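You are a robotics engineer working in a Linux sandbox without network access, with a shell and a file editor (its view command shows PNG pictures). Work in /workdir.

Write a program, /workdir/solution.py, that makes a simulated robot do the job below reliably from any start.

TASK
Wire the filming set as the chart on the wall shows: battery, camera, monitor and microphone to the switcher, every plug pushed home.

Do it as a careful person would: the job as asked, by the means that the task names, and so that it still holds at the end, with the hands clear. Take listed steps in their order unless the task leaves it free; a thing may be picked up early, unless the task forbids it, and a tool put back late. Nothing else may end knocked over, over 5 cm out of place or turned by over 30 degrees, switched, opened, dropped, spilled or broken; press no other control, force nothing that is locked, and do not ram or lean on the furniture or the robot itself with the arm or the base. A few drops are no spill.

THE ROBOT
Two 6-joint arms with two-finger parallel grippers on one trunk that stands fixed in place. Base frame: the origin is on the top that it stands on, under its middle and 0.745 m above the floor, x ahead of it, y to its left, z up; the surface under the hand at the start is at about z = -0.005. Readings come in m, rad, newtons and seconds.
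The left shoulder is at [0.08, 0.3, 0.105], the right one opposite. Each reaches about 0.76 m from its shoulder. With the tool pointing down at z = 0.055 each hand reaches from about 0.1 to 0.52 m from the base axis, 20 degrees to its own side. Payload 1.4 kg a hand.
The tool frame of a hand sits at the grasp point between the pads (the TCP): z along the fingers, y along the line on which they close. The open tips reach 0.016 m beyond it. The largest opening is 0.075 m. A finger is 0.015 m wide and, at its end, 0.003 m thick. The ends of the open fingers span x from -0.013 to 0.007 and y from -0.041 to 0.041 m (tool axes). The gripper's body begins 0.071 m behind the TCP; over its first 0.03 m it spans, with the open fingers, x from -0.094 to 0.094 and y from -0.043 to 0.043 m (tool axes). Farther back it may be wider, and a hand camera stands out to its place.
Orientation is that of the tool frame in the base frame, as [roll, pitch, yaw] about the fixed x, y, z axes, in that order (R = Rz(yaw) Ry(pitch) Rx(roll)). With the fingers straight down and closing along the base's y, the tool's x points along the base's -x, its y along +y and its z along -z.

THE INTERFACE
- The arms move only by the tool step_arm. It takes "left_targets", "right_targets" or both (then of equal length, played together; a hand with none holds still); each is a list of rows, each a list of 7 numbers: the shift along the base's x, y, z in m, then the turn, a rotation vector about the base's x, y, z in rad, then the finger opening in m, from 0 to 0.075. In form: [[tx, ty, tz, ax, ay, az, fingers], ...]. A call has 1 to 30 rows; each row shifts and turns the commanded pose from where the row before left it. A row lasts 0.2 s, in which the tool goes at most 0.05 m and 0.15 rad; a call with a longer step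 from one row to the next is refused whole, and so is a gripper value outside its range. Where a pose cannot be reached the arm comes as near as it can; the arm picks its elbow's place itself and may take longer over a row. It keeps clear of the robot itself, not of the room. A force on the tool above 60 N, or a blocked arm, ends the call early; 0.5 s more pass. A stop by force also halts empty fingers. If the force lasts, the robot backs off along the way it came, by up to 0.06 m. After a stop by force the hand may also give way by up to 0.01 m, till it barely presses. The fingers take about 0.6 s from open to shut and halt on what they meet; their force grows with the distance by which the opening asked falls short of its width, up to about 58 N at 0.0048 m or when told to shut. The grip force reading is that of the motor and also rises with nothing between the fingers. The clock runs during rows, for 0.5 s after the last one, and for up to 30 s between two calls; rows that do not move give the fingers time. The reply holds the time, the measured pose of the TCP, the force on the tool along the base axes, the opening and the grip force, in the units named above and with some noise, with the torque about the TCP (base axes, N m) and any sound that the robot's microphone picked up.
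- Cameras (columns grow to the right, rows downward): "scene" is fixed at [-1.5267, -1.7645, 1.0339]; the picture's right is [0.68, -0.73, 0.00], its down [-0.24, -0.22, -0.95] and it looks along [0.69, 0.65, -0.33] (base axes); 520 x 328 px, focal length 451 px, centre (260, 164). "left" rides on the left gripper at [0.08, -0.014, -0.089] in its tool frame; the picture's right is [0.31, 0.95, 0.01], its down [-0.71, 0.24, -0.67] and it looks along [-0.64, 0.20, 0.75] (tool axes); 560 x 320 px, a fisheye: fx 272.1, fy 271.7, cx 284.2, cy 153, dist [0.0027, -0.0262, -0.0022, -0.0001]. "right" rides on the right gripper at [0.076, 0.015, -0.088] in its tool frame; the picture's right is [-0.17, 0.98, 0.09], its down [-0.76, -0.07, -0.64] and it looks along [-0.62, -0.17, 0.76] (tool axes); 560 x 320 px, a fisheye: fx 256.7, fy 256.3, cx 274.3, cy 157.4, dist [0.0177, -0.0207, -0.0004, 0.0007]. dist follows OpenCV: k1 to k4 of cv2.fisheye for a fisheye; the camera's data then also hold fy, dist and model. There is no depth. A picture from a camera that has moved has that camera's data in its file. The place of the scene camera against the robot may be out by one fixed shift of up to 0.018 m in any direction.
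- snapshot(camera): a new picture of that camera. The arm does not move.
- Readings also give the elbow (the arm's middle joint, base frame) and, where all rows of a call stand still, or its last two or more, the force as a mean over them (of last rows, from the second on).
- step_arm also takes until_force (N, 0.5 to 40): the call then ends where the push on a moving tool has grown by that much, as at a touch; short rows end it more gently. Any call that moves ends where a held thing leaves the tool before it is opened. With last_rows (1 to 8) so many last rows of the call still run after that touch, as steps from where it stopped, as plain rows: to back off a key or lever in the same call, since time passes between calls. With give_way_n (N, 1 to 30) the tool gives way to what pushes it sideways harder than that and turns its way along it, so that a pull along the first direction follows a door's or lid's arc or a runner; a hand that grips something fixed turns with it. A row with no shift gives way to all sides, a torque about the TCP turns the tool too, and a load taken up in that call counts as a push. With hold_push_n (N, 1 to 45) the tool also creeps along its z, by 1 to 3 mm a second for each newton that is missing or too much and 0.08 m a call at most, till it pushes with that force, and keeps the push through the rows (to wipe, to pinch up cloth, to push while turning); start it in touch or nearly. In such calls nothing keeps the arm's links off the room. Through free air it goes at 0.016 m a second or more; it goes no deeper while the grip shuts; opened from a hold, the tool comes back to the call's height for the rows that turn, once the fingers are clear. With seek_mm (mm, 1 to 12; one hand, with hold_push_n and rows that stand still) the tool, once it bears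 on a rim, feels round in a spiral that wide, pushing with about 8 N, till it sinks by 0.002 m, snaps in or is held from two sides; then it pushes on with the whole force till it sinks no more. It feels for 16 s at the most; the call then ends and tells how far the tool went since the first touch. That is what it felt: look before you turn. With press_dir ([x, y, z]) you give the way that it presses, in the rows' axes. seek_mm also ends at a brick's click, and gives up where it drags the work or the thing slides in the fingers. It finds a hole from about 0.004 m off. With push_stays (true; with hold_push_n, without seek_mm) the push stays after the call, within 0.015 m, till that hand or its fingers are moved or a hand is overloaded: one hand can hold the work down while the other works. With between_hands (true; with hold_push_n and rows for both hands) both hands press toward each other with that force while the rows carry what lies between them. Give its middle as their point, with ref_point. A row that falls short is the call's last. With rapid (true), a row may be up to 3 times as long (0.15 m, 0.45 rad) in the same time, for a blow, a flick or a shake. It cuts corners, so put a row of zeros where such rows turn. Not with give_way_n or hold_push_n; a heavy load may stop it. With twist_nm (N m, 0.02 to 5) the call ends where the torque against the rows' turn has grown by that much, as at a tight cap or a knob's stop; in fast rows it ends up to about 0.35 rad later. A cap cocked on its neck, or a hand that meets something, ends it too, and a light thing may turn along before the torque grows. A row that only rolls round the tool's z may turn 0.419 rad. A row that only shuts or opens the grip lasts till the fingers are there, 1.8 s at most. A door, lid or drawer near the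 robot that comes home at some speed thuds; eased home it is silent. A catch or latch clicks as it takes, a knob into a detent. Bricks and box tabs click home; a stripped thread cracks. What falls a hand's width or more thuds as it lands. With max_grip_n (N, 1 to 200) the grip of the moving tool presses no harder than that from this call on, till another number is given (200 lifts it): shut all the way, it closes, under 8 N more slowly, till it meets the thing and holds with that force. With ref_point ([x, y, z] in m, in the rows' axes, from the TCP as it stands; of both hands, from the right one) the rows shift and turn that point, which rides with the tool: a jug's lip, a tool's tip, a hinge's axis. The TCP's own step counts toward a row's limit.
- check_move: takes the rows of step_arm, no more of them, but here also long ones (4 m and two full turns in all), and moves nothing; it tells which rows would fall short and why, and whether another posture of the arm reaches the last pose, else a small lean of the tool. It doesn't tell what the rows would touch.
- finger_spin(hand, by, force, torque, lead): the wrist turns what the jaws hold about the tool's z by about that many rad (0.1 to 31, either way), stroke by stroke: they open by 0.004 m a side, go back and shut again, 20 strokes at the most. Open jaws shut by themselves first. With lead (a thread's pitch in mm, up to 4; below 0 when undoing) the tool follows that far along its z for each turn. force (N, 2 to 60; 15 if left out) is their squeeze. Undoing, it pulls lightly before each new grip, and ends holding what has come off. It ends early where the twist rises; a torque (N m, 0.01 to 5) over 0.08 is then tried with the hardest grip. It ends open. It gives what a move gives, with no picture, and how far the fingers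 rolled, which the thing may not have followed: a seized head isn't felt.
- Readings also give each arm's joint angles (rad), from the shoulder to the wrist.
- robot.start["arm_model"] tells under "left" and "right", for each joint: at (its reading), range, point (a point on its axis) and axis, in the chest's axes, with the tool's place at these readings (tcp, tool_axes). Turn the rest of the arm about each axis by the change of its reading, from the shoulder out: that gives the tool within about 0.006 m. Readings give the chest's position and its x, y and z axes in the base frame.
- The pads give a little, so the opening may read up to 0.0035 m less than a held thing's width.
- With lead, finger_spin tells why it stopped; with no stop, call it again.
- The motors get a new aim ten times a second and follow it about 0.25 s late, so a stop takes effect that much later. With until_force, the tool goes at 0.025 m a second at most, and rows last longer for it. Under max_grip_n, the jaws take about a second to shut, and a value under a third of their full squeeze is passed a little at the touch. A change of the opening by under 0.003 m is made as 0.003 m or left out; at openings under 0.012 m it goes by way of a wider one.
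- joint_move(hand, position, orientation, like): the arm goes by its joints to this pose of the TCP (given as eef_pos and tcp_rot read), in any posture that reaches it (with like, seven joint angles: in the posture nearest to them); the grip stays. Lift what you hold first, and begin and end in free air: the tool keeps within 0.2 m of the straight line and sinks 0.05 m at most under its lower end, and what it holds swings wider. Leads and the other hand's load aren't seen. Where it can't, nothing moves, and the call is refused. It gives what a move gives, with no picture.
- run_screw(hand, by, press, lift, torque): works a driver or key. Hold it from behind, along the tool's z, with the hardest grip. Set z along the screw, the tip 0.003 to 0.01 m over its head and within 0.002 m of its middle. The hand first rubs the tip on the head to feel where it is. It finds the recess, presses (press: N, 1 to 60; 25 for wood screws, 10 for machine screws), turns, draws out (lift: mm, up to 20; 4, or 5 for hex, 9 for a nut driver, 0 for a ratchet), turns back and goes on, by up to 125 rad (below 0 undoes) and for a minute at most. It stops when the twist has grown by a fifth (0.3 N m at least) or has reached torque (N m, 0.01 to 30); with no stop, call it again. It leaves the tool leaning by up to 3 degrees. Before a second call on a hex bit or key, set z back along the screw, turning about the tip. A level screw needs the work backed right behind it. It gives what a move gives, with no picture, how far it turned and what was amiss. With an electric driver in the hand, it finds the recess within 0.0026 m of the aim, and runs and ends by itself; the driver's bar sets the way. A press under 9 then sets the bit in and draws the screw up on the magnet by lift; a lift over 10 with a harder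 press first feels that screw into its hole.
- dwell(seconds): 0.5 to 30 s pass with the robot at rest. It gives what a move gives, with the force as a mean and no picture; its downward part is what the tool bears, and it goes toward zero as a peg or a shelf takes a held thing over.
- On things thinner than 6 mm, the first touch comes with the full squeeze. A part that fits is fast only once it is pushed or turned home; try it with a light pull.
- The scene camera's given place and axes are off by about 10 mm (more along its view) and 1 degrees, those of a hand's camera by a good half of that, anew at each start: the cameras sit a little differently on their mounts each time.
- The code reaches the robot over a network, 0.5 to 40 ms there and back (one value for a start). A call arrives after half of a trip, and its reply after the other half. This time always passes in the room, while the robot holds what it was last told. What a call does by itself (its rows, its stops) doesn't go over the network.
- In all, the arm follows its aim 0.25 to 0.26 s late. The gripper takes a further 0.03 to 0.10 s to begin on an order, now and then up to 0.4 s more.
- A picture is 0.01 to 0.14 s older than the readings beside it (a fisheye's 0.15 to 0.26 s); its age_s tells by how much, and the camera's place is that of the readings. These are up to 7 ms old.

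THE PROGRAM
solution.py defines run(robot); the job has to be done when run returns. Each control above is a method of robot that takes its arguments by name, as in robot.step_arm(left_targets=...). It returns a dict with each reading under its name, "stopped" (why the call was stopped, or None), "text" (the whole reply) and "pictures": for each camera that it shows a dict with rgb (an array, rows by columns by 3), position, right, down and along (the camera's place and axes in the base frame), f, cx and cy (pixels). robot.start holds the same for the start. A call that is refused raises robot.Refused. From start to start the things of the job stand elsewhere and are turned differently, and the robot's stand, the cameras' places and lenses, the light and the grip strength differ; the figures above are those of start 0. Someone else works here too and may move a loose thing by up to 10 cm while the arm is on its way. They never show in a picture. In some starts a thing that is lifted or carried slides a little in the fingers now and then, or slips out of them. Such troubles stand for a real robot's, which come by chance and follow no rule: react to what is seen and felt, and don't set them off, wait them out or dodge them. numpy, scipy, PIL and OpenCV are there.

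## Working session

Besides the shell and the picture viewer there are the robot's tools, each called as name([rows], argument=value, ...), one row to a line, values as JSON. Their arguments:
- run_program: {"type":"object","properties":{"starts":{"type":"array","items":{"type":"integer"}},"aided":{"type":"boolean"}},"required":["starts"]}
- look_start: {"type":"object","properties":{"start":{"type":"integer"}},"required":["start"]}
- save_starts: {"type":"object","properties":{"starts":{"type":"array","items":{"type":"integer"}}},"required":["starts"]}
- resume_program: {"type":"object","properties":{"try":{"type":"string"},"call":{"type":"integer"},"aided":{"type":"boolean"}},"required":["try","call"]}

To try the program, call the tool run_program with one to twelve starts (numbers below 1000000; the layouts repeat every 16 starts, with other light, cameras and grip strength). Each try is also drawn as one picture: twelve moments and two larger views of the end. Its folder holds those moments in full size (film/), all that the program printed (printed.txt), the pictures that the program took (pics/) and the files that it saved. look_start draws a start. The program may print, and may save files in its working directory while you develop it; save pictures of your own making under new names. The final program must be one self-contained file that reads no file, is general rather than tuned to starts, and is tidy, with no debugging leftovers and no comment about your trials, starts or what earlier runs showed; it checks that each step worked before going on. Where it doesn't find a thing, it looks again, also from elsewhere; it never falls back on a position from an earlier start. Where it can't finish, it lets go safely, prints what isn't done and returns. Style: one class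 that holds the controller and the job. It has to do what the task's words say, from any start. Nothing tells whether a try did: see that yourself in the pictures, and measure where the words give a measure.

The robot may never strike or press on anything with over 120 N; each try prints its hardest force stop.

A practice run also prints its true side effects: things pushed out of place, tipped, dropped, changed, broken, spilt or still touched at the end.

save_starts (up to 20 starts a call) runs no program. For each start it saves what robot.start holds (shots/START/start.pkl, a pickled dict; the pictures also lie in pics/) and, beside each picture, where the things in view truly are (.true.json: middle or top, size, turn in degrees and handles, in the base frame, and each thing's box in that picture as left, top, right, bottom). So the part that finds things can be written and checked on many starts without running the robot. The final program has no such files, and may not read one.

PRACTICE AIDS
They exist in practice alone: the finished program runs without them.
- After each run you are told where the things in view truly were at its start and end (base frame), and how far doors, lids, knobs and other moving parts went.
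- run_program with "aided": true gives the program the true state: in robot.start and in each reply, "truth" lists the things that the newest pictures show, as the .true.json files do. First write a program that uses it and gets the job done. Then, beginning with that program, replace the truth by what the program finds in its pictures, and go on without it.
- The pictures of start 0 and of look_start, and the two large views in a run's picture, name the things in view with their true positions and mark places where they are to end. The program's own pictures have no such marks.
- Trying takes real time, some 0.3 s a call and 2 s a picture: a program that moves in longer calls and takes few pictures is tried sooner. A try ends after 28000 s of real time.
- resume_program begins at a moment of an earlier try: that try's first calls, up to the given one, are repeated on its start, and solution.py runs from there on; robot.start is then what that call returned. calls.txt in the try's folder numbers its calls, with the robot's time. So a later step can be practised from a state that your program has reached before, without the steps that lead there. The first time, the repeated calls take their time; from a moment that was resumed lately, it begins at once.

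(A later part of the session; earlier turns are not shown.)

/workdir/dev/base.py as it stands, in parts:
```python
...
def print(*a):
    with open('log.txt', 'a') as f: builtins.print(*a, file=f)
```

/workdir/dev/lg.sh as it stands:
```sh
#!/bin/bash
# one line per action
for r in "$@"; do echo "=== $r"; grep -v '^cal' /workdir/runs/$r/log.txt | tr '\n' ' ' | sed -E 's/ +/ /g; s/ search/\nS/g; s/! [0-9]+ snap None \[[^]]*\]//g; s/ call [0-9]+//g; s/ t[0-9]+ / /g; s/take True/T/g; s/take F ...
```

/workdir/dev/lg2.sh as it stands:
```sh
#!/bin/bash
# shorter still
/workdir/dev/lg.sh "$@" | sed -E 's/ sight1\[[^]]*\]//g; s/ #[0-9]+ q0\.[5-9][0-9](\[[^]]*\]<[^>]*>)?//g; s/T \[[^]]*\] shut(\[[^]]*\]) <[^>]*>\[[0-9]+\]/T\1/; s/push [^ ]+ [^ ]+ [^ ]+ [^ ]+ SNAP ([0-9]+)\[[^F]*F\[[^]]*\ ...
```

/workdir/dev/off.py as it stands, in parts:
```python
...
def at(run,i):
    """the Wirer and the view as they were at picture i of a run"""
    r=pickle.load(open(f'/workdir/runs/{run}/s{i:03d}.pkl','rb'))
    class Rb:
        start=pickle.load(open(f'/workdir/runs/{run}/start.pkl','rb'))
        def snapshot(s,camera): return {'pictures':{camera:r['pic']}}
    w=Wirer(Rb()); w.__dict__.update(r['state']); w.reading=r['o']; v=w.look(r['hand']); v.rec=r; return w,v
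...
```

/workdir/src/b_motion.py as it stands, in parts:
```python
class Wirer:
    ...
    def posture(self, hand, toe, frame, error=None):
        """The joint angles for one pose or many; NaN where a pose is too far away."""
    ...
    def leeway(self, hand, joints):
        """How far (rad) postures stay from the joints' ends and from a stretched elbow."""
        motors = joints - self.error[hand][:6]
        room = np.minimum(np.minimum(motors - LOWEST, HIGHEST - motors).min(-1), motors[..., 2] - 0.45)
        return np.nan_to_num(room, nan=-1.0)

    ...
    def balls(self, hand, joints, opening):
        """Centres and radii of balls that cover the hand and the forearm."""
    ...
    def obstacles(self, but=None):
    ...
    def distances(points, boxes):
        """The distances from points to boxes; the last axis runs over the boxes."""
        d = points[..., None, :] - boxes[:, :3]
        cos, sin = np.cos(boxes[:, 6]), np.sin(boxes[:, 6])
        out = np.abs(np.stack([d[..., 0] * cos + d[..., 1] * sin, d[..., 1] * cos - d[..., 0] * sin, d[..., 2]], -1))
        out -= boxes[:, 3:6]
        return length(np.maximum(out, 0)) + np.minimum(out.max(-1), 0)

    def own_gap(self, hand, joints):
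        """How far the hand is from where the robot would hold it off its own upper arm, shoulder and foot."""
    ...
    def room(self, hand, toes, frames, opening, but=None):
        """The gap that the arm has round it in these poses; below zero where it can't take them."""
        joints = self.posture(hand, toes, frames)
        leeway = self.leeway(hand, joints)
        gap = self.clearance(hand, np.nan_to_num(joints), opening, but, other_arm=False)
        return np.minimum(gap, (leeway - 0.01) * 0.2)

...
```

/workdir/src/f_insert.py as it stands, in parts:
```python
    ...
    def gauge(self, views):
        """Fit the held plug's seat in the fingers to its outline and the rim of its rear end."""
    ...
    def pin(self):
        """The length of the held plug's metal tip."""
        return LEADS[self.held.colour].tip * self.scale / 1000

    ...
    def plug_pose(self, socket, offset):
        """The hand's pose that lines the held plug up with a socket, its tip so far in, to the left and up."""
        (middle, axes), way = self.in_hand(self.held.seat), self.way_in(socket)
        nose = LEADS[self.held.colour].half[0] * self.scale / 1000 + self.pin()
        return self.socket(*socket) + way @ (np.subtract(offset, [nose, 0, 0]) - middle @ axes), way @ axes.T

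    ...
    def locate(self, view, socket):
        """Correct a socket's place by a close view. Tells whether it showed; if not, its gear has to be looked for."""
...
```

```bash
cd /workdir; for n in 29 45 41 37 25 18 24 28; do echo "== $n"; dev/lg2.sh 037_start$n | cut -c1-220; done
```

```text
== 29
=== 037_start29

S #26 DO STAND battery [-137 404]<-30> [-150 332]<-0> shut[11.5] ~ battery [522 318 -40] [509 280 -10] LF bat1
S #31 DO STAND microphone [-131 -351]<-58> [-157 -363]<-0> shut[34.7] NO TRAVEL #31 right [343 -398 232] [215 -278 144] <26 -30 118 92 -29 89> at [343 -398 232] look_at ~ microphone [377 -451 -68] [381 -412 -11] LF mic1
S #34 left blue [349 288] <58> <0 43> camera c13.0 T[19.9] #35 q0.49 #36 q0.48[-1.1 0.8 1.7]<-0 -1> SNAP16 SEATED
S #39 b[336 -190]<-74>0.97 left blue [336 -190] <-74> <0 37> IN 2 c0.9 T[20.3] SNAP24 SEATED ~ switcher [468 -42 -8] [477 -40 -10]
S #46 left white [351 204] <82> <0 3> lay [290 360]<67> c17.6 T[12.9] CL0.35 -
S #51 left white [295 370] <69> <0 43> battery c19.8 T[12.9] SNAP20 SEATED ~ battery [509 280 -10] [530 276 -10]
S #55 w[250 -29]<-75>1.00 LF cam1 left white [250 -29] <-75> <0 37> 12 V c0.7 T[12.9] SNAP20 SEATED
S #63 left red [191 -228] <-104> <0 32> cord4 lay [276 -262]<-70> c24.7 T[2.4] -
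S #68 right red [293 -305] <-68> <0 37> monitor c14.8 T[20.3] SNAP20 SEATED
S #72 r[232 102]<87>1.00 LF cam1 left red [223 43] <75> <-180 3> cord6 lay [209 41]<99> c5.1 T[2.8] -
S #75 r[201 98]<102>1.01 LF cam1 right red [201 98] <102> <0 37> OUT c0.8 T[20.3] SNAP20 SEATED
S #80 y[254 -392]<-71>1.01 y[141 42]<107>0.99 LF cam1 right yellow [254 -392] <-71> <0 37> microphone c0.5 T[12.9] ROLL SNAP24 SEATED ~ microphone [381 -412 -11] [412 -421 -8]
S #88 y[151 -68]<69>1.03 left yellow [151 -68] <69> <-180 32> lay [290 -80]<79> c3.6 T[12.9] -
S #90 y[294 -69]<63>0.98 LF cam1 right yellow [294 -69] <63> <0 37> MIC c0.8 T[12.9] BACK20 SNAP20 SEATED END seated 8 calls 532 pics 94 t 942 real 1466 
== 45
=== 037_start45

S #26 DO STAND battery [-130 408]<-30> [-155 333]<0> shut[11.5] ~ battery [522 318 -40] [501 279 -9] LF bat1
S #31 DO STAND microphone [-135 -345]<-59> [-150 -368]<-1> shut[34.9] ~ microphone [377 -451 -68] [394 -422 -10] LF mic1
S #34 left blue [346 279] <54> <0 43> camera c12.7 T[20.2] SNAP16 SEATED
S #39 b[333 -187]<-81>0.94 left blue [333 -187] <-81> <0 37> IN 2 c1.0 T[20.2] SNAP18 SEATED
S #46 left white [345 161] <93> <-180 3> cord4 lay [275 323]<68> c20.9 T[3.2] BACK70 -
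S #52 left white [290 387] <85> <0 43> battery c18.4 T[12.2] SNAP18 SEATED
S #56 w[279 -43]<-66>0.96 ~ battery [501 279 -9] [530 275 -10] LF cam1 left white [279 -43] <-66> <0 37> 12 V c0.7 T[12.2] SNAP20 SEATED
S #64 left red [190 -227] <-104> <0 32> cord4 lay [277 -262]<-71> c25.4 T[2.5] -
S #69 right red [291 -303] <-67> <0 37> monitor c17.9 T[20.2] -
S #72 right red [291 -305] <-68> <0 37> monitor c17.4 T[20.2] SNAP14 SEATED
S #77 r[234 105]<80>0.98 LF cam1 right red [234 105] <80> <0 37> OUT c0.7 T[20.2] SNAP12 SEATED
S #82 y[252 -394]<-76>1.00 y[142 43]<109>0.97 LF cam1 right yellow [252 -394] <-76> <0 32> microphone c0.5 T[12.2] ! 456 stopped in row 5 right hand: the arm was blocked [push, push, press, press] ! 458 stopped in row 4 
S #92 y[175 -85]<58>0.98 left yellow [175 -85] <58> <-180 32> lay [290 -80]<78> c3.4 T[12.2] -
S #94 y[294 -73]<59>0.95 NO TRAVEL #95 right [158 -379 220] [212 -271 145] <29 -28 117 94 -29 95> at [158 -379 220] look_at LF cammic2 right yellow [294 -73] <59> <0 37> MIC c1.0 T[12.6] BACK20 SNAP18 SEATED END seated 8
== 41
=== 037_start41

S #26 DO STAND battery [-151 344]<39> [-149 343]<0> shut[11.9] ~ battery [512 287 25] [516 243 -14] LF bat1
S #33 DO STAND microphone [-166 -297]<-53> [-148 -362]<0> shut[35.7] NO TRAVEL #33 right [294 -444 235] [168 -295 145] <27 -34 118 100 -28 99> at [294 -444 235] look_at NO TRAVEL #33 right [294 -444 235] [129 -440 145] <
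S #38 right blue [347 106] <53> <0 32> cord10 lay [274 231]<63> c15.9 T[2.4] -
S #43 left blue [313 333] <75> <0 43> camera c15.9 T[19.9] SNAP20 SEATED ~ camera [481 125 -10] [507 122 -15]
S #47 b[271 -113]<-79>0.99 right blue [242 -19] <-71> <-180 3> cord10 lay [234 57]<-130> c4.7 T[2.8] -
S #50 b[175 -37]<-100>0.86 left blue [175 -37] <-100> <0 37> IN 2 c0.7 T[19.9] ! 236 stopped in row 7 left hand: the arm was blocked [push, push, press, press] ! 237 stopped in row 10 left hand: the arm was blocked [push
S #63 left white [288 230] <93> <0 3> lay [320 280]<48> c17.4 T[12.6] -
S #70 left white [329 291] <59> <0 43> battery c14.6 T[12.9] SNAP24 SEATED
S #74 w[237 -42]<-92>0.98 ~ battery [516 243 -14] [537 237 -15] LF bat1 left white [239 -2] <-92> <0 3> cord4 lay [192 33]<-123> c4.5 T[2.4] -
S #78 w[171 -13]<-119>0.99 left white [171 -13] <-119> <0 37> 12 V c0.8 T[12.3] SNAP24 SEATED
S #87 right yellow [152 49] <66> <0 37> MIC c27.3 T[12.6] SNAP24 SEATED
S #94 y[146 -384]<-74>0.99
S #104 y[146 -383]<-75>1.00 left yellow [142 -206] <-111> <0 32> cord18 haul [287 -57]<45> c5.3 T[1.4] -
S #106 y[176 -213]<-99>0.98 left yellow [176 -213] <-99> <0 32> lay [290 -220]<-43> c6.0 T[12.3] -
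S #108 y[289 -225]<-34>0.96 LF bat1 right yellow [289 -225] <-34> <0 37> microphone c0.7 T[12.3] ROLL sight0[0.0 0.0 0.0] SNAP36 SEATED ~ microphone [323 -434 -7] [350 -439 -6]
S #114 r[186 -91]<-134>0.99 r[266 333]<82>0.91 left red [186 -91] <-134> <0 32> lay [290 -240]<-49> c5.8 T[20.3] -
S #116 r[234 168]<84>1.01 r[273 -265]<-78>0.96 NO TRAVEL #117 right [159 -381 219] [171 -297 145] <26 -34 118 99 -29 96> at [159 -381 219] look_at LF batmic2 right red [273 -265] <-78> <0 37> monitor c0.5 T[19.9] SNAP18 
S #123 r[215 86]<76>1.00 right red [215 86] <76> <0 37> OUT c0.8 T[20.3] SNAP16 SEATED END seated 8 calls 671 pics 126 t 1245 real 2045 
== 37
=== 037_start37
 LF bat1
S #25 DO STAND battery [-117 313]<80> [-139 334]<0> shut[11.3] ~ battery [414 509 88] [444 474 7] LF bat1
S #29 DO STAND microphone [-146 -338]<-30> [-141 -356]<-0> shut[32.9] ~ microphone [513 -226 -21] [516 -219 9] LF mic1
S #34 left blue [403 -81] <-78> <0 37> monitor c11.4 T[18.9] SNAP24 SEATED
S #38 b[296 277]<73>0.98 LF mon1 left blue [296 277] <73> <-180 3> lay [230 220]<111> c2.6 T[19.1] -
S #41 b[231 229]<76>0.99 LF mon1 right blue [231 229] <76> <0 37> OUT c0.8 T[18.9] SNAP14 SEATED
S #49 left white [305 241] <101> <0 3> lay [290 360]<67> c21.1 T[12.0] -
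S #53 left yellow [266 -124] <-71> <0 32> lay [350 -220]<-36> c27.6 T[11.5] -
S #58 right yellow [354 -231] <-50> <0 37> microphone c22.0 T[11.5] SNAP24 SEATED ~ microphone [516 -219 9] [543 -214 7]
S #62 y[194 73]<105>0.98 LF micswi1 right yellow [194 73] <105> <0 37> MIC c0.8 T[11.7] SNAP24 SEATED
S #76 left white [288 368] <74> <0 43> battery c29.5 T[11.7] SNAP16 SEATED
S #80 w[296 105]<-69>0.98 LF micmon1 left white [258 196] <-77> <0 3> cord10 lay [246 239]<-99> c5.5 ~ battery [444 474 7] [465 476 7] T[3.2] BACK20 -
S #83 w[281 140]<-60>0.98 LF micmon1 left white [281 140] <-60> <0 37> 12 V c1.1 T[11.7] -
S #87 w[280 136]<-62>0.97 LF micmon1 right white [280 136] <-62> <-180 32> lay [290 140]<-88> c3.9 F -
S #99 w[279 133]<-70>1.04 left white [249 207] <-66> <0 3> cord8 lay [244 239]<-100> c8.7 T[3.0] -
S #101 w[252 139]<-78>0.97 LF micmon1 left white [252 139] <-78> <0 37> 12 V c3.2 T[11.7] ! 510 snap stopped in row 5 left hand: the arm was blocked [push, push, press, press] SNAP28 SEATED
S #107 r[269 416]<57>0.97 r[279 -19]<-80>R0.88 left red [275 41] <-84> <0 32> cord6 lay [244 -2]<-104> c9.6 T[1.6] BACK20 -
S #109 r[221 -71]<-97>0.99 r[283 362]<-117>0.92 LF micmon1 left red [221 -71] <-97> <0 37> IN 2 c7.2 T[18.9] ! 568 stopped in row 15 left hand: the arm was blocked [push, push, press, press] ! 569 stopped in row 10 left 
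S #118 r[297 461]<25>0.94 LF micmon1 left red [297 461] <25> <0 43> camera c2.1 F -
S #121 r[296 462]<23>0.95 LF micmon1 left red [253 439] <51> <0 3> cord5 lay [218 413]<111> c7.3 T[2.3] CL0.38 BACK30 -
S #126 r[238 478]<55>0.97 left red [238 478] <55> <0 43> camera c3.4 T[18.9] SNAP20 SEATED END seated 8 calls 672 pics 129 t 1246 real 1998 
== 25
=== 037_start25

S #26 DO STAND battery [-150 342]<39> [-148 340]<0> shut[11.8] ~ battery [512 287 25] [515 242 -14] LF bat1
S #31 DO STAND microphone [-162 -299]<-53> [-147 -361]<-0> shut[37.4] NO TRAVEL #31 right [291 -436 227] [167 -295 145] <28 -34 119 100 -28 100> at [291 -436 227] look_at NO TRAVEL #31 right [291 -436 227] [128 -439 145]
S #36 left blue [347 101] <52> <0 32> cord10 lay [273 232]<62> c16.0 T[2.2] -
S #47 left blue [325 328] <62> <0 43> camera c15.2 T[20.7] SNAP24 SEATED ~ camera [481 125 -10] [507 123 -15]
S #51 b[269 -115]<-65>0.97 right blue [242 -62] <-53> <-180 3> cord6 lay [208 26]<-129> c5.0 T[2.2] -
S #54 b[167 -36]<-90>1.02 left blue [167 -36] <-90> <0 37> IN 2 c0.7 T[20.0] SNAP24 SEATED
S #61 left white [300 209] <81> <0 3> lay [320 280]<48> c16.1 T[12.9] -
S #66 left white [326 287] <60> <0 43> battery c14.5 T[12.9] SNAP20 SEATED
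S #70 w[244 -60]<-91>0.95 LF bat1 left white [244 -60] <-91> <0 37> 12 V c2.9 T[12.9] SNAP20 SEATED
S #78 right yellow [147 56] <71> <0 37> MIC c27.2 T[12.9] SNAP24 SEATED
S #85 y[147 -389]<-79>1.01 left yellow [147 -212] <-111> <0 32> cord18 haul [256 -98]<45> c5.7 T[2.2] -
S #92 y[130 -303]<-89>0.94 left yellow [135 -203] <-105> <0 32> cord10 lay [208 -254]<-59> c7.4 T[1.9] -
S #94 y[268 -337]<-43>0.91 LF bat1 right yellow [268 -337] <-43> <0 37> microphone c0.6 T[12.6] ROLL SNAP28 SEATED ~ microphone [333 -440 -13] [353 -450 -14]
S #100 r[181 -87]<-146>1.00 r[269 333]<81>0.92 left red [269 333] <81> <0 3> lay [290 340]<67> c8.5 T[20.4] -
S #102 r[295 349]<73>1.00 r[182 -73]<-120>0.97 NO TRAVEL #103 right [158 -383 221] [169 -296 145] <27 -35 119 100 -28 98> at [158 -383 221] look_at NO TRAVEL #103 right [158 -383 221] [131 -441 145] <-79 -28 116 89 29 -8
S #106 r[246 -301]<-74>1.01 r[234 124]<84>1.00 LF cam1 right red [237 -262] <-78> <0 32> cord4 lay [260 -193]<-42> c8.1 T[2.6] CL0.30 -
S #118 r[294 -227]<-44>1.01 r[234 130]<58>1.00 right red [294 -227] <-44> <0 37> monitor c0.5 T[20.4] SNAP16 SEATED
S #123 r[220 68]<71>1.01 right red [220 68] <71> <0 37> OUT c0.7 T[20.7] SNAP16 SEATED END seated 8 calls 646 pics 126 t 1202 real 1900 
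== 18
=== 037_start18

S #27 DO STAND battery [-152 397]<-18> [-141 339]<-0> shut[10.9] ~ battery [438 360 -16] [452 325 2] LF bat1
S #32 DO STAND microphone [-189 -346]<-9> [-136 -354]<-0> shut[32.2] ~ microphone [422 -374 -7] [465 -372 1] LF mic1
S #35 left white [238 255] <145> <-180 3> haul [130 150]<-135> c19.0 T[11.5] -
S #40 left white [161 152] <174> <-180 3> cord4 lay [268 306]<57> c24.2 T[2.4] -
S #45 left white [289 339] <65> <0 43> battery c12.1 T[11.5] SNAP24 SEATED ~ battery [452 325 2] [474 325 1]
S #50 w[338 -63]<-73>0.94 left white [320 -6] <-69> <0 32> cord6 lay [266 20]<-96> c4.1 T[2.4] -
S #52 w[255 -49]<-101>1.00 left white [255 -49] <-101> <0 37> 12 V c0.7 T[11.2] SNAP28 SEATED ~ switcher [466 5 2] [475 8 -2]
S #59 right blue [298 -148] <-100> <-180 3> lay [320 -320]<-66> c17.7 T[18.5] -
S #61 right blue [323 -320] <-63> <0 37> monitor c13.8 T[18.5] SNAP18 SEATED
S #65 b[299 133]<71>0.86 LF mon1 right blue [294 95] <87> <0 32> cord4 lay [239 61]<103> c4.8 T[2.4] BACK60 -
S #68 b[225 112]<102>1.00 LF mon1 right blue [225 112] <102> <0 37> OUT c0.7 T[18.5] -
S #72 b[226 114]<93>1.00 LF mon1 right blue [226 114] <93> <0 37> OUT c3.2 T[18.2] ! 355 thud stopped in row 5 right hand: the held thing left the tool [plug_in, line_up, travel, travel] NO TRAVEL #74 right [223 105 60] 
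S #84 b[232 124]<92>0.99 right blue [232 124] <92> <0 32> lay [260 100]<96> c4.5 T[18.5] -
S #86 b[260 110]<88>1.00 LF mon2 left blue [260 110] <88> <-180 3> lay [260 100]<96> c5.1 T[18.5] -
S #90 b[262 104]<88>0.93 right blue [262 104] <88> <0 37> OUT c5.7 T[18.2] SNAP24 SEATED
S #94 right yellow [156 117] <99> <0 37> MIC c32.1 T[11.5] SNAP28 SEATED
S #100 y[161 -368]<-90>0.98 LF mon1 right yellow [186 -231] <-106> <-180 3> cord14 haul [324 -176]<22> c6.0 T[3.2] -
S #103 y[271 -349]<-78>0.99 LF mon1 right yellow [271 -349] <-78> <0 37> microphone c0.5 T[11.2] SNAP24 SEATED
S #108 r[197 -136]<-79>0.97 r[163 314]<103>0.91 ~ microphone [465 -372 1] [482 -372 0] LF mon1 left red [197 -136] <-79> <0 37> IN 2 c5.8 T[18.2] SNAP16 SEATED
S #113 r[162 337]<94>1.00 right red [191 222] <94> <0 32> cord12 haul [292 213]<0> c6.2 T[2.1] -
S #115 r[221 363]<84>0.89 LF mon2 left red [221 363] <84> <0 43> camera c0.8 T[18.5] SNAP24 SEATED END seated 8 calls 651 pics 120 t 1205 real 1922 
== 24
=== 037_start24

S #25 DO STAND camera [-134 233]<38> [-150 213]<-0> shut[60.2] ~ camera [439 310 42] [433 253 4] LF cam1
S #28 DO STAND battery [-153 368]<33> [-132 350]<11> shut[11.2] ~ battery [412 442 38] [423 413 23] LF bat1
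S #32 DO STAND battery [-152 353]<18> [-141 332]<0> shut[11.2] ~ battery [423 413 23] [439 374 5] LF bat1
S #35 DO STAND microphone [-155 -308]<-61> [-145 -362]<-0> shut[35.0] ~ microphone [443 -328 -57] [460 -330 9] LF mic1
S #38 left white [329 117] <59> <0 32> cord6 lay [237 345]<67> c16.7 T[1.8] -
S #43 right blue [389 -145] <-64> <0 37> monitor c12.5 T[19.6] SNAP10 SEATED
S #48 b[318 175]<101>0.96 right blue [300 86] <53> <0 32> cord10 lay [218 -28]<119> c5.5 T[2.1] -
S #50 b[220 75]<99>0.99 LF mon2 left blue [210 3] <47> <-180 32> cord8 lay [210 -29]<120> c5.6 T[2.1] -
S #55 b[141 26]<139>1.00 right blue [141 26] <139> <0 37> OUT c0.8 T[19.6] SNAP12 SEATED
S #62 left white [248 412] <88> <0 43> battery c16.7 T[12.3] SNAP14 SEATED ~ battery [439 374 5] [455 376 4]
S #67 w[308 -10]<-73>0.93 right white [292 64] <-57> <-180 3> cord8 lay [252 81]<-131> c6.2 T[2.8] BACK70 -
S #69 w[209 35]<-145>1.00 LF swi1 left white [209 35] <-145> <0 37> 12 V c0.7 T[12.3] SNAP12 SEATED
S #75 right yellow [258 -231] <-107> <-180 3> lay [320 -260]<-48> c37.7 T[12.6] -
S #78 left red [219 -116] <-119> <0 37> IN 2 c26.1 T[19.6] SNAP14 SEATED
S #82 r[257 314]<160>0.99 left red [257 314] <160> <-180 3> haul [184 385]<135> c6.2 T[19.6] BACK30 -
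S #84 r[187 394]<124>0.96 left red [187 394] <124> <0 32> lay [260 400]<66> c5.8 T[19.6] -
S #86 r[265 409]<77>0.94 left red [265 409] <77> <0 43> camera c0.7 T[19.2] SNAP10 SEATED
S #90 y[179 159]<109>0.95 y[322 -261]<-53>0.94 right yellow [322 -261] <-53> <0 37> microphone c0.5 T[12.3] SNAP20 SEATED
S #94 y[190 -11]<93>0.96 LF swi1 right yellow [190 -11] <93> <0 37> MIC c0.8 T[12.6] SNAP18 SEATED END seated 8 calls 555 pics 98 t 1032 real 1680 
== 28
=== 037_start28

S #23 DO STAND battery [-210 370]<-10> [-136 330]<-0> shut[10.8] ~ battery [357 380 0] [434 364 10] LF bat1
S #29 DO STAND microphone [-147 -338]<-28> [-135 -356]<-0> shut[32.1] ~ microphone [542 -329 -17] [556 -317 10] LF mic1
S #32 left blue [360 137] <98> <-180 3> cord14 haul [175 63]<-158> c26.2 T[3.2] -
S #38 left blue [250 179] <54> <0 43> camera c16.3 T[18.6] SNAP20 SEATED ~ camera [434 249 3] [474 251 9]
S #43 b[364 -89]<-60>0.93 left blue [292 -25] <-36> <0 32> cord10 lay [229 16]<-107> c4.9 T[2.1] -
S #45 b[242 -91]<-95>0.98 left blue [242 -91] <-95> <0 37> IN 2 c0.7 T[18.7] SNAP16 SEATED
S #53 left white [315 126] <101> <-180 3> lay [260 360]<71> c30.0 T[11.8] -
S #64 right red [327 -142] <-80> <0 3> lay [350 -340]<-60> c19.0 T[18.7] -
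S #70 left white [260 363] <81> <0 43> battery c25.6 T[11.7] SNAP16 SEATED ~ battery [434 364 10] [456 368 9]
S #78 w[322 -9]<-85>0.88 right white [322 -9] <-85> <-180 32> lay [260 0]<-64> c3.7 T[12.0] -
S #89 w[257 -7]<-82>0.69 left white [246 100] <-102> <0 3> cord11 haul [190 247]<112> c7.9 T[2.3] -
S #95 w[111 201]<146>0.88 right white [111 201] <146> <0 37> 12 V c5.3 ! 396 stopped in row 3 right hand: the arm was blocked arm near the robots body; the comman [take, settle, settle, shift] NO SETTLE #97 right [90 171
S #107 w[82 181]<177>0.93 right white [141 185] <-155> <-180 32> cord6 lay [259 32]<-59> c7.2 F [-0.6 -1.0 1.8] shut[0.0] -
S #112 w[84 178]<176>0.92 left white [143 184] <-160> <0 3> cord6 lay [259 32]<-59> c8.6 T[2.9] -
S #114 w[276 -13]<-87>0.95 LF cam2 left white [276 -13] <-87> <0 37> 12 V c2.0 T[12.0] SNAP20 SEATED
S #123 right red [343 -320] <-67> <0 37> monitor c19.4 T[18.5] SNAP16 SEATED
S #127 r[216 99]<103>0.98 LF mon1 right red [230 62] <111> <0 32> cord4 lay [254 61]<81> c4.7 T[2.0] -
S #130 r[254 110]<94>0.98 LF mon1 right red [254 110] <94> <0 37> OUT c0.7 T[18.5] SNAP16 SEATED
S #135 y[231 -295]<-73>1.00 y[192 148]<103>0.98 LF mon1 right yellow [231 -295] <-73> <0 37> microphone c0.9 T[12.0] SNAP20 SEATED
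S #140 y[225 -18]<106>0.95 ~ microphone [556 -317 10] [569 -315 9] LF mon1 right yellow [225 -18] <106> <0 37> MIC c0.7 T[11.8] SNAP24 SEATED END seated 8 calls 666 pics 144 t 1237 real 1987 
```

```bash
cd /workdir; grep -n -A12 "DO call .* #95 " runs/037_start28/log.txt | cut -c1-250; echo; grep -n -A8 "DO call .* #\(69\|73\) " runs/037_start18/log.txt | cut -c1-250 | head -30; echo;  grep -n -A4 "DO call .* #69 " runs/037_start45/log.txt | cut -c1-250;  grep -n -A4 "DO call .* #84 " runs/037_start37/log.txt | cut -c1-250
```

```text
56:DO call 391 #95 t786 right white [111 201] <146> way <0 37>  ('switcher', '12 V') cost 5.3
57-    ! 396 None stopped in row 3 (right hand): the arm was blocked (arm near the robot's body); the comman ['take', 'settle', 'settle', 'shift']
58-    NO SETTLE #97 right [90 171 10] [13 1 29] take
59-  take False  None
60-  ==> -
61- search #107 w[82 181]<177>0.93
62-DO call 419 #107 t848 right white [141 185] <-155> way <-180 32> cord6 lay [259 32]<-59> cost 7.2
63-  take False [-0.6 -1.0 1.8] shut[0.0] None
64-  ==> -
65- search #112 w[84 178]<176>0.92
66-DO call 437 #112 t880 left white [143 184] <-160> way <0 3> cord6 lay [259 32]<-59> cost 8.6
67-  take True [-0.7 1.5 3.0] shut[2.9] <0 3>[23]
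68-  ==> -

54:DO call 327 #69 t651 right blue [225 112] <102> way <0 37>  ('switcher', 'OUT') cost 0.7
55-  take True [0.3 1.1 2.7] shut[18.5] <0 37>[37]
56-    #70 q0.67
57-  ==> -
58- search #72 b[226 114]<93>1.00
59-   LF mon1
60:DO call 346 #73 t691 right blue [226 114] <93> way <0 37>  ('switcher', 'OUT') cost 3.2
61-  take True [-0.3 -0.1 2.9] shut[18.2] <0 37>[37]
62-    ! 355 thud stopped in row 5 (right hand): the held thing left the tool; the commanded pose is now the ['plug_in', 'line_up', 'travel', 'travel']
63-    NO TRAVEL #74 right [223 105 60] [354 -11 73] <54 16 98 43 -30 50> at [246 71 98] line_up
64-  ==> -
65- search #84 b[232 124]<92>0.99
66-DO call 379 #84 t758 right blue [232 124] <92> way <0 32>  lay [260 100]<96> cost 4.5
67-  take True [-1.0 -0.1 2.5] shut[18.5] <0 32>[37]
68-  ==> -

46:DO call 327 #69 t609 right red [291 -303] <-67> way <0 37>  ('monitor', 'VIDEO') cost 17.9
47-  take True [1.3 -0.7 -0.9] shut[20.2] <0 37>[39]
48-    #70 q0.66 sight1[1.0 0.2 -0.8]
49-  ==> -
50- search #72 r[237 129]<77>0.99 r[291 -305]<-68>0.98 y[252 -392]<-77>1.00 y[140 44]<109>0.97
66:DO call 415 #84 t794 left white [281 140] <-60> way <0 37>  ('switcher', '12 V') cost 1.1
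67-  take True [0.1 -0.9 2.5] shut[11.7] <-9 37>[31]
68-    #85 q0.62
69-  ==> -
70- search #87 w[280 136]<-62>0.97
```

```bash
cd /workdir/dev; cat > t50.py <<'E'
from off import *
for run,i in eval(sys.argv[1]):
    w,v=at(run,i); so=w.target; h=v.hand; q=w.gauge([v]); ok=w.locate(v,so); p=w.plug_pose(so,[w.pin(),0,0]); j=w.posture(h,*p)
    c,r=w.balls(h,j,w.held.width); D=w.distances(c,w.obstacles())-r[:,None]; k=np.unravel_index(D.argmin(),D.shape)
    print(run,i,so,'seat',w.held.seat[:3]*1e3,np.degrees(w.held.seat[3:]),'room %.1f own %.1f lee %.2f'%(1e3*w.room(h,*p,w.held.width),1e3*w.own_gap(h,j),w.leeway(h,j)),'obst %.1f'%(D.min()*1e3),k,w.obstacles()[k[1]],np.degrees(w.held.tilt))
E
python t50.py "[('037_start18',70),('037_start45',70),('037_start37',85)]"; cd ..; grep -B1 -h "==> -" runs/03[0-3]_*/log.txt | grep -c " q0"; grep -h "==> SEATED" runs/03[0-3]_*/log.txt | wc -l
```

```text
037_start18 70 ('switcher', 'OUT') seat [-1.11 -0.22 -4.75] [ 0.12 25.02 -0.41] room -3.7 own 200.3 lee 0.43 obst -3.7 (np.int64(3), np.int64(14)) [ 0.47  0.01  0.04  0.06  0.12  0.04 -0.03] 37.0
037_start45 70 ('monitor', 'VIDEO') seat [-5.36 -0.37  0.49] [ 0.36 18.21 -0.1 ] room -6.2 own 99.7 lee 0.86 obst -6.2 (np.int64(28), np.int64(13)) [ 0.44 -0.28  0.09  0.03  0.08  0.1  -0.12] 37.0
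037_start37 85 ('switcher', '12 V') seat [-8.46  0.54  4.3 ] [-0.43  4.77  0.26] room -3.6 own 134.9 lee 0.84 obst -3.6 (np.int64(16), np.int64(18)) [0.5  0.15 0.03 0.06 0.13 0.04 0.15] 37.0
4
182
```

run_program(starts=[48,49,51,52,54,55,58,63], aided=true)

```text
start 48: the program ran to its end; ended at 1048 s after 587 calls; force stops 0; side effects: none; picture: runs/038_start48/film.png
truly, at the start (base frame, m): yellow lead middle [0.167, 0.063, -0.002]; yellow plug middle [0.24, 0.282, 0.002], turned -19.0 degrees; yellow plug middle [0.144, -0.165, 0.002], turned -172.0 degrees; red lead middle [0.305, 0.125, -0.002]; red plug middle [0.379, 0.333, 0.001], turned -34.0 degrees; red plug middle [0.228, -0.082, 0.001], turned 159.0 degrees; white lead middle [0.273, -0.07, -0.001]; white plug middle [0.306, 0.147, 0.002], turned -11.0 degrees; white plug middle [0.212, -0.28, 0.002], turned 153.0 degrees; blue lead middle [0.351, 0.002, -0.002]; blue plug middle [0.432, 0.206, 0.001], turned -10.0 degrees; blue plug middle [0.331, -0.208, 0.001], turned -163.0 degrees; battery middle [0.521, 0.34, 0.072], turned -63.0 degrees; monitor middle [0.437, -0.236, 0.095], turned -101.0 degrees; microphone middle [0.372, -0.368, 0.104], turned -115.0 degrees; camera middle [0.519, 0.186, 0.071], turned -96.0 degrees
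truly, at the end (base frame, m): yellow lead middle [0.295, -0.212, 0.027]; yellow plug middle [0.413, -0.067, 0.038], turned -100.0 degrees; yellow plug middle [0.351, -0.389, 0.038], turned -99.0 degrees; red lead middle [0.337, 0.149, 0.015]; red plug middle [0.454, 0.203, 0.037], turned -104.0 degrees; red plug middle [0.419, 0.019, 0.037], turned -101.0 degrees; white lead middle [0.35, 0.216, 0.014]; white plug middle [0.475, 0.308, 0.037], turned -99.0 degrees; white plug middle [0.435, 0.103, 0.037], turned -101.0 degrees; blue lead middle [0.29, -0.097, 0.013]; blue plug middle [0.411, -0.023, 0.037], turned -101.0 degrees; blue plug middle [0.373, -0.223, 0.037], turned -102.0 degrees; microphone middle [0.42, -0.399, 0.104], turned -99.0 degrees; small fountain tier middle [0.453, 0.43, 0.01], turned -101.0 degrees; monitor middle [0.452, -0.238, 0.095], turned -101.0 degrees; large fountain tier middle [0.367, 0.617, 0.013], turned -118.0 degrees

start 49: the program ran to its end; ended at 1059 s after 596 calls; force stops 0; side effects: none; picture: runs/038_start49/film.png
truly, at the start (base frame, m): yellow lead middle [0.182, -0.128, 0.0]; yellow plug middle [0.159, 0.099, 0.003], turned 24.0 degrees; yellow plug middle [0.184, -0.36, 0.003], turned 175.0 degrees; red lead middle [0.314, -0.186, 0.001]; red plug middle [0.351, 0.025, 0.003], turned -21.0 degrees; red plug middle [0.295, -0.389, 0.003], turned 166.0 degrees; white lead middle [0.231, -0.223, 0.0]; white plug middle [0.232, -0.006, 0.003], turned -12.0 degrees; white plug middle [0.208, -0.438, 0.003], turned 159.0 degrees; blue lead middle [0.31, -0.05, 0.0]; blue plug middle [0.297, 0.17, 0.003], turned 9.0 degrees; blue plug middle [0.343, -0.268, 0.004], turned -164.0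 degrees; battery middle [0.421, 0.296, 0.072], turned -85.0 degrees; monitor middle [0.436, -0.314, 0.095], turned -93.0 degrees; fountain crown middle [0.385, 0.392, 0.011], turned -83.0 degrees; camera middle [0.45, 0.133, 0.071], turned -69.0 degrees
truly, at the end (base frame, m): yellow lead middle [0.274, -0.286, 0.019]; yellow plug middle [0.38, -0.152, 0.039], turned -93.0 degrees; yellow plug middle [0.365, -0.439, 0.038], turned -93.0 degrees; red lead middle [0.274, -0.199, 0.016]; red plug middle [0.372, -0.109, 0.039], turned -95.0 degrees; red plug middle [0.361, -0.311, 0.039], turned -94.0 degrees; white lead middle [0.287, 0.148, 0.015]; white plug middle [0.392, 0.268, 0.037], turned -94.0 degrees; white plug middle [0.379, 0.016, 0.038], turned -94.0 degrees; blue lead middle [0.278, -0.001, 0.016]; blue plug middle [0.384, 0.103, 0.038], turned -92.0 degrees; blue plug middle [0.374, -0.069, 0.038], turned -89.0 degrees; small fountain tier middle [0.277, 0.394, 0.012], turned -71.0 degrees; large fountain tier middle [0.278, 0.526, 0.015], turned -87.0 degrees; fountain crown middle [0.385, 0.392, 0.011], turned -83.0 degrees; microphone middle [0.433, -0.443, 0.103], turned -93.0 degrees

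start 51: the program ran to its end; ended at 848 s after 467 calls; force stops 0; side effects: none; picture: runs/038_start51/film.png
truly, at the start (base frame, m): yellow lead middle [0.239, 0.066, -0.006]; yellow plug middle [0.204, 0.287, -0.002], turned 35.0 degrees; yellow plug middle [0.233, -0.165, -0.002], turned -179.0 degrees; red lead middle [0.258, 0.171, -0.006]; red plug middle [0.254, 0.392, -0.002], turned 1.0 degrees; red plug middle [0.262, -0.05, -0.002], turned -179.0 degrees; white lead middle [0.334, -0.064, -0.006]; white plug middle [0.31, 0.152, -0.002], turned 23.0 degrees; white plug middle [0.313, -0.281, -0.002], turned -179.0 degrees; blue lead middle [0.377, 0.032, -0.006]; blue plug middle [0.359, 0.251, -0.002], turned 3.0 degrees; blue plug middle [0.396, -0.188, -0.002], turned -173.0 degrees; camera middle [0.471, 0.242, 0.065], turned -87.0 degrees; monitor middle [0.498, -0.175, 0.089], turned -86.0 degrees; microphone middle [0.464, -0.351, 0.097], turned -82.0 degrees; battery middle [0.4, 0.395, 0.066], turned -103.0 degrees
truly, at the end (base frame, m): yellow lead middle [0.322, -0.173, 0.017]; yellow plug middle [0.413, -0.017, 0.033], turned -86.0 degrees; yellow plug middle [0.417, -0.326, 0.033], turned -86.0 degrees; red lead middle [0.296, 0.167, 0.01]; red plug middle [0.394, 0.239, 0.032], turned -88.0 degrees; red plug middle [0.397, 0.064, 0.032], turned -82.0 degrees; white lead middle [0.276, 0.241, 0.013]; white plug middle [0.368, 0.343, 0.033], turned -85.0 degrees; white plug middle [0.392, 0.148, 0.032], turned -86.0 degrees; blue lead middle [0.305, -0.083, 0.009]; blue plug middle [0.4, 0.024, 0.032], turned -86.0 degrees; blue plug middle [0.42, -0.18, 0.032], turned -87.0 degrees; small fountain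 tier middle [0.3, 0.583, 0.006], turned -39.0 degrees; battery middle [0.446, 0.349, 0.066], turned -86.0 degrees; fountain crown middle [0.422, 0.511, 0.005], turned -96.0 degrees; microphone middle [0.485, -0.321, 0.097], turned -86.0 degrees

start 52: the program ran to its end; ended at 1077 s after 592 calls; force stops 0; side effects: none; picture: runs/038_start52/film.png
truly, at the start (base frame, m): yellow lead middle [0.133, 0.082, -0.002]; yellow plug middle [0.222, 0.284, 0.002], turned -23.0 degrees; yellow plug middle [0.158, -0.132, 0.002], turned -148.0 degrees; red lead middle [0.3, 0.081, -0.002]; red plug middle [0.346, 0.296, 0.001], turned -1.0 degrees; red plug middle [0.223, -0.125, 0.001], turned 152.0 degrees; white lead middle [0.251, -0.124, -0.001]; white plug middle [0.24, 0.091, 0.002], turned -20.0 degrees; white plug middle [0.256, -0.344, 0.001], turned 172.0 degrees; blue lead middle [0.317, 0.001, -0.002]; blue plug middle [0.417, 0.182, 0.001], turned -49.0 degrees; blue plug middle [0.32, -0.213, 0.001], turned -170.0 degrees; battery middle [0.47, 0.348, 0.069], turned -147.0 degrees; microphone middle [0.375, -0.394, 0.099], turned -95.0 degrees; monitor middle [0.44, -0.258, 0.092], turned -100.0 degrees; camera middle [0.506, 0.182, 0.068], turned -90.0 degrees
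truly, at the end (base frame, m): yellow lead middle [0.279, -0.222, 0.021]; yellow plug middle [0.405, -0.092, 0.036], turned -100.0 degrees; yellow plug middle [0.339, -0.39, 0.036], turned -98.0 degrees; red lead middle [0.32, 0.103, 0.018]; red plug middle [0.44, 0.17, 0.036], turned 79.0 degrees; red plug middle [0.409, -0.01, 0.036], turned 81.0 degrees; white lead middle [0.341, 0.2, 0.016]; white plug middle [0.462, 0.302, 0.035], turned -100.0 degrees; white plug middle [0.423, 0.071, 0.035], turned -99.0 degrees; blue lead middle [0.279, -0.126, 0.012]; blue plug middle [0.403, -0.05, 0.035], turned -100.0 degrees; blue plug middle [0.362, -0.245, 0.035], turned -100.0 degrees; microphone middle [0.406, -0.399, 0.099], turned -98.0 degrees; small fountain tier middle [0.38, 0.447, 0.01], turned -59.0 degrees; monitor middle [0.44, -0.258, 0.092], turned -100.0 degrees; fountain crown middle [0.502, 0.491, 0.009], turned -145.0 degrees

start 54: the program ran to its end; ended at 1270 s after 674 calls; force stops 0; side effects: none; picture: runs/038_start54/film.png
truly, at the start (base frame, m): yellow lead middle [0.181, 0.025, -0.005]; yellow plug middle [0.146, 0.251, -0.001], turned 25.0 degrees; yellow plug middle [0.152, -0.203, -0.001], turned 170.0 degrees; red lead middle [0.281, 0.112, -0.005]; red plug middle [0.232, 0.323, -0.002], turned 25.0 degrees; red plug middle [0.251, -0.099, -0.002], turned 169.0 degrees; white lead middle [0.388, -0.055, -0.005]; white plug middle [0.429, 0.159, -0.001], turned -16.0 degrees; white plug middle [0.339, -0.261, -0.001], turned 157.0 degrees; blue lead middle [0.367, 0.129, -0.003]; blue plug middle [0.349, 0.342, -0.002], turned -24.0 degrees; blue plug middle [0.377, -0.09, 0.001], turned 172.0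 degrees; camera middle [0.502, 0.28, 0.068], turned -96.0 degrees; microphone middle [0.462, -0.332, 0.101], turned -93.0 degrees; battery middle [0.533, 0.409, 0.069], turned -74.0 degrees; monitor middle [0.472, -0.172, 0.093], turned -103.0 degrees
truly, at the end (base frame, m): yellow lead middle [0.335, -0.151, 0.025]; yellow plug middle [0.434, 0.011, 0.035], turned -97.0 degrees; yellow plug middle [0.394, -0.328, 0.035], turned -94.0 degrees; red lead middle [0.315, -0.032, 0.01]; red plug middle [0.428, 0.055, 0.034], turned -97.0 degrees; red plug middle [0.402, -0.172, 0.034], turned -101.0 degrees; white lead middle [0.383, 0.335, 0.031]; white plug middle [0.446, 0.405, 0.035], turned 87.0 degrees; white plug middle [0.443, 0.184, 0.035], turned -100.0 degrees; blue lead middle [0.319, 0.19, 0.01]; blue plug middle [0.421, 0.29, 0.034], turned -99.0 degrees; blue plug middle [0.432, 0.096, 0.034], turned -92.0 degrees; microphone middle [0.465, -0.332, 0.101], turned -93.0 degrees; camera middle [0.502, 0.28, 0.068], turned -96.0 degrees; battery middle [0.527, 0.4, 0.069], turned -94.0 degrees; monitor middle [0.483, -0.183, 0.093], turned -97.0 degrees

start 55: the program ran to its end; ended at 1024 s after 567 calls; force stops 0; side effects: none; picture: runs/038_start55/film.png
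truly, at the start (base frame, m): yellow lead middle [0.191, -0.005, 0.0]; yellow plug middle [0.187, 0.222, 0.004], turned 16.0 degrees; yellow plug middle [0.147, -0.225, 0.004], turned -180.0 degrees; red lead middle [0.345, -0.016, 0.001]; red plug middle [0.289, 0.152, 0.004], turned -15.0 degrees; red plug middle [0.412, -0.207, 0.004], turned 172.0 degrees; white lead middle [0.281, -0.137, 0.001]; white plug middle [0.306, 0.078, 0.005], turned -15.0 degrees; white plug middle [0.295, -0.358, 0.004], turned -177.0 degrees; blue lead middle [0.327, -0.024, 0.002]; blue plug middle [0.339, 0.178, 0.004], turned 18.0 degrees; blue plug middle [0.33, -0.24, 0.004], turned -170.0 degrees; battery middle [0.41, 0.288, 0.071], turned -85.0 degrees; monitor middle [0.507, -0.263, 0.094], turned -87.0 degrees; camera middle [0.471, 0.163, 0.07], turned -93.0 degrees; small fountain tier middle [0.345, 0.403, 0.013], turned -98.0 degrees
truly, at the end (base frame, m): yellow lead middle [0.352, -0.261, 0.022]; yellow plug middle [0.436, -0.109, 0.039], turned -87.0 degrees; yellow plug middle [0.453, -0.414, 0.039], turned -87.0 degrees; red lead middle [0.316, 0.068, 0.015]; red plug middle [0.402, 0.165, 0.038], turned -92.0 degrees; red plug middle [0.422, -0.029, 0.039], turned -84.0 degrees; white lead middle [0.296, 0.159, 0.016]; white plug middle [0.381, 0.274, 0.038], turned -87.0 degrees; white plug middle [0.418, 0.054, 0.038], turned -87.0 degrees; blue lead middle [0.338, -0.144, 0.018]; blue plug middle [0.424, -0.068, 0.038], turned -89.0 degrees; blue plug middle [0.435, -0.266, 0.038], turned -90.0 degrees; small fountain tier middle [0.345, 0.403, 0.013], turned -98.0 degrees; large fountain tier middle [0.238, 0.599, 0.016], turned -34.0 degrees;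 battery middle [0.458, 0.279, 0.071], turned -87.0 degrees; fountain crown middle [0.467, 0.446, 0.011], turned -91.0 degrees

start 58: the program ran to its end; ended at 802 s after 469 calls; force stops 0; side effects: none; picture: runs/038_start58/film.png
truly, at the start (base frame, m): yellow lead middle [0.179, 0.128, -0.001]; yellow plug middle [0.206, 0.354, 0.003], turned -1.0 degrees; yellow plug middle [0.194, -0.1, 0.003], turned 177.0 degrees; red lead middle [0.186, -0.004, 0.001]; red plug middle [0.262, 0.13, 0.002], turned -88.0 degrees; red plug middle [0.205, -0.211, 0.002], turned 178.0 degrees; white lead middle [0.331, -0.075, -0.001]; white plug middle [0.371, 0.141, 0.003], turned -9.0 degrees; white plug middle [0.269, -0.286, 0.003], turned 165.0 degrees; blue lead middle [0.298, 0.106, -0.001]; blue plug middle [0.304, 0.325, 0.002], turned -22.0 degrees; blue plug middle [0.301, -0.116, 0.002], turned 179.0 degrees; battery middle [0.449, 0.377, 0.07], turned -71.0 degrees; camera middle [0.472, 0.198, 0.069], turned -97.0 degrees; microphone middle [0.416, -0.408, 0.101], turned -130.0 degrees; monitor middle [0.449, -0.231, 0.093], turned -94.0 degrees
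truly, at the end (base frame, m): yellow lead middle [0.291, -0.215, 0.022]; yellow plug middle [0.398, -0.069, 0.038], turned -94.0 degrees; yellow plug middle [0.373, -0.373, 0.037], turned -95.0 degrees; red lead middle [0.278, -0.112, 0.015]; red plug middle [0.391, -0.027, 0.037], turned -95.0 degrees; red plug middle [0.376, -0.226, 0.037], turned -94.0 degrees; white lead middle [0.306, 0.212, 0.015]; white plug middle [0.414, 0.315, 0.037], turned -92.0 degrees; white plug middle [0.399, 0.096, 0.037], turned -92.0 degrees; blue lead middle [0.3, 0.125, 0.012]; blue plug middle [0.394, 0.209, 0.036], turned -102.0 degrees; blue plug middle [0.393, 0.013, 0.037], turned -90.0 degrees; microphone middle [0.441, -0.379, 0.101], turned -95.0 degrees; large fountain tier middle [0.301, 0.627, 0.014], turned -99.0 degrees; battery middle [0.493, 0.312, 0.07], turned -92.0 degrees; monitor middle [0.453, -0.232, 0.093], turned -94.0 degrees

start 63: the program ran to its end; ended at 819 s after 459 calls; force stops 0; side effects: none; picture: runs/038_start63/film.png
truly, at the start (base frame, m): yellow lead middle [0.113, -0.038, -0.004]; yellow plug middle [0.168, 0.143, 0.0], turned -52.0 degrees; yellow plug middle [0.229, -0.218, 0.0], turned -130.0 degrees; red lead middle [0.236, 0.125, -0.004]; red plug middle [0.219, 0.346, -0.001], turned 4.0 degrees; red plug middle [0.252, -0.096, -0.001], turned -176.0 degrees; white lead middle [0.246, 0.019, -0.002]; white plug middle [0.269, 0.228, 0.0], turned -24.0 degrees; white plug middle [0.314, -0.189, 0.0], turned -149.0 degrees; blue lead middle [0.365, -0.057, -0.004]; blue plug middle [0.381, 0.159, -0.001], turned -17.0 degrees; blue plug middle [0.401, -0.272, -0.001], turned 179.0 degrees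; battery middle [0.373, 0.344, 0.069], turned -21.0 degrees; camera middle [0.49, 0.238, 0.068], turned -94.0 degrees; monitor middle [0.495, -0.197, 0.092], turned -91.0 degrees; microphone middle [0.484, -0.379, 0.1], turned -105.0 degrees
truly, at the end (base frame, m): yellow lead middle [0.336, -0.197, 0.023]; yellow plug middle [0.428, -0.04, 0.035], turned -90.0 degrees; yellow plug middle [0.426, -0.361, 0.035], turned -92.0 degrees; red lead middle [0.309, -0.09, 0.012]; red plug middle [0.417, 0.002, 0.035], turned -90.0 degrees; red plug middle [0.415, -0.196, 0.035], turned -91.0 degrees; white lead middle [0.304, 0.245, 0.013]; white plug middle [0.396, 0.357, 0.035], turned -89.0 degrees; white plug middle [0.419, 0.129, 0.035], turned -90.0 degrees; blue lead middle [0.309, 0.14, 0.011]; blue plug middle [0.41, 0.243, 0.035], turned -92.0 degrees; blue plug middle [0.418, 0.045, 0.034], turned -91.0 degrees; small fountain tier middle [0.288, 0.488, 0.008], turned -88.0 degrees; battery middle [0.476, 0.359, 0.069], turned -89.0 degrees; large fountain tier middle [0.253, 0.67, 0.012], turned -120.0 degrees; fountain crown middle [0.433, 0.518, 0.007], turned -124.0 degrees
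```

```bash
cd /workdir; for n in 48 49 51 52 54 55 58 63; do echo "== $n $(grep -c '^DO' runs/038_start$n/log.txt) $(tail -1 runs/038_start$n/log.txt)"; grep -E "STUCK|PRESS_HOME|thud|pop|NO SETTLE|Trace|after|NOWAYOUT|body" runs/038_start$n/log.txt | cut -c1-170; done; dev/lg2.sh 038_start54 | cut -c1-220
```

```text
== 48 18 END seated 8 calls 587 pics 110 t 1048 real 1622
== 49 15 END seated 8 calls 596 pics 123 t 1059 real 1612
    after  sight1[0.1 -2.7 -0.3] sight1[0.2 -0.0 -0.1] [-0.3 2.7 -6.8] true [-0.9 3.4 -7.3]<0 -5>
    after  sight1[6.0 -1.7 -0.1] sight1[0.3 -0.0 -0.0] [-18.2 1.7 -3.6] true [-16.8 2.2 -4.4]<-1 -3>
== 51 16 END seated 8 calls 467 pics 99 t 848 real 1305
== 52 19 END seated 8 calls 592 pics 113 t 1077 real 1649
== 54 18 END seated 8 calls 674 pics 150 t 1270 real 1829
== 55 15 END seated 8 calls 567 pics 107 t 1024 real 1593
    after  sight1[-1.6 5.4 -0.4] sight1[-0.0 -0.0 0.0] [1.6 -5.3 -4.8] true [-0.4 -5.0 -4.4]<0 -5>
    after  sight1[2.6 6.9 0.3] sight1[-0.2 0.1 0.1] [-12.2 -7.0 -3.6] true [-14.4 -6.7 -3.5]<-1 -3>
== 58 14 END seated 8 calls 469 pics 82 t 802 real 1283
== 63 15 END seated 8 calls 459 pics 88 t 819 real 1220
=== 038_start54

S #26 DO STAND battery [-133 342]<21> [-145 352]<0> shut[11.6] ~ battery [533 409 16] [523 401 -4] LF bat1
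S #32 left blue [346 344] <62> <0 43> camera c9.9 T[19.7] SNAP10 SEATED
S #37 b[377 -92]<-88>0.94 left blue [364 5] <-68> <0 32> cord10 lay [318 40]<-89> c5.1 T[1.6] -
S #40 b[337 -67]<-72>0.96 left blue [337 -67] <-72> <0 37> IN 2 c0.7 T[19.7] SNAP12 SEATED
S #53 right white [339 -260] <-114> <-180 32> lay [230 -220]<-109> c18.1 T[12.6] -
S #64 left red [251 -97] <-96> <0 37> monitor c22.0 T[19.8] SNAP24 SEATED ~ monitor [472 -172 -13] [483 -183 -7]
S #68 r[244 214]<97>0.99 NO TRAVEL #68 right [159 -380 220] [251 -178 142] <43 -9 105 91 -28 106> at [159 -380 220] look_at LF mon1 right red [251 115] <89> <0 32> cord10 lay [229 64]<107> c4.6 T[0.6] -
S #71 r[216 179]<76>0.99 LF monswi1 right red [216 179] <76> <0 37> OUT c0.8 T[19.8] SNAP12 SEATED
S #85 left white [233 -223] <-115> <0 37> 12 V c25.8 T[12.6] SNAP18 SEATED ~ switcher [495 66 -6] [504 68 -10]
S #98 w[393 256]<53>0.24 right white [333 176] <49> <0 32> cord10? haul [351 225]<68> c15.5 T[2.4] -
S #109 w[434 154]<50>0.78 left white [303 96] <-26> <0 32> cord16 haul [236 100]<-180> c9.3 T[2.1] -
S #112 w[391 65]<-8>0.85 left white [259 92] <-40> <0 3> cord14 haul [253 297]<90> c9.8 T[3.1] -
S #123 w[276 157]<-62>1.04 left white [232 223] <-54> <0 3> cord8 lay [268 323]<74> c8.3 T[2.3] BACK110 -
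S #125 w[337 360]<31>0.99 NO TRAVEL #125 right [159 -380 220] [244 -159 142] <48 -5 102 95 -26 115> at [159 -380 220] look_at LF mon1 left white [337 360] <31> <0 43> battery c0.5 T[12.6] -
S #129 w[340 363]<32>1.00 NO TRAVEL #129 right [160 -382 219] [244 -158 142] <48 -5 102 95 -26 116> at [160 -382 219] look_at LF mon1 left white [340 363] <32> <0 43> battery c3.0 T[12.6] sight0[0.0 0.0 0.0] #132 q0.48[0
S #137 y[153 -197]<-100>0.96 y[144 250]<118>0.96 left yellow [153 -197] <-100> <0 32> lay [290 -200]<-31> c4.3 T[12.6] -
S #142 y[294 -208]<-42>0.99 y[149 203]<99>0.98 right yellow [294 -208] <-42> <0 37> microphone c0.6 T[12.6] SNAP14 SEATED
S #146 y[158 14]<98>0.98 LF monswi1 right yellow [158 14] <98> <0 37> MIC c0.9 T[12.6] SNAP18 SEATED END seated 8 calls 674 pics 150 t 1270 real 1829 
```

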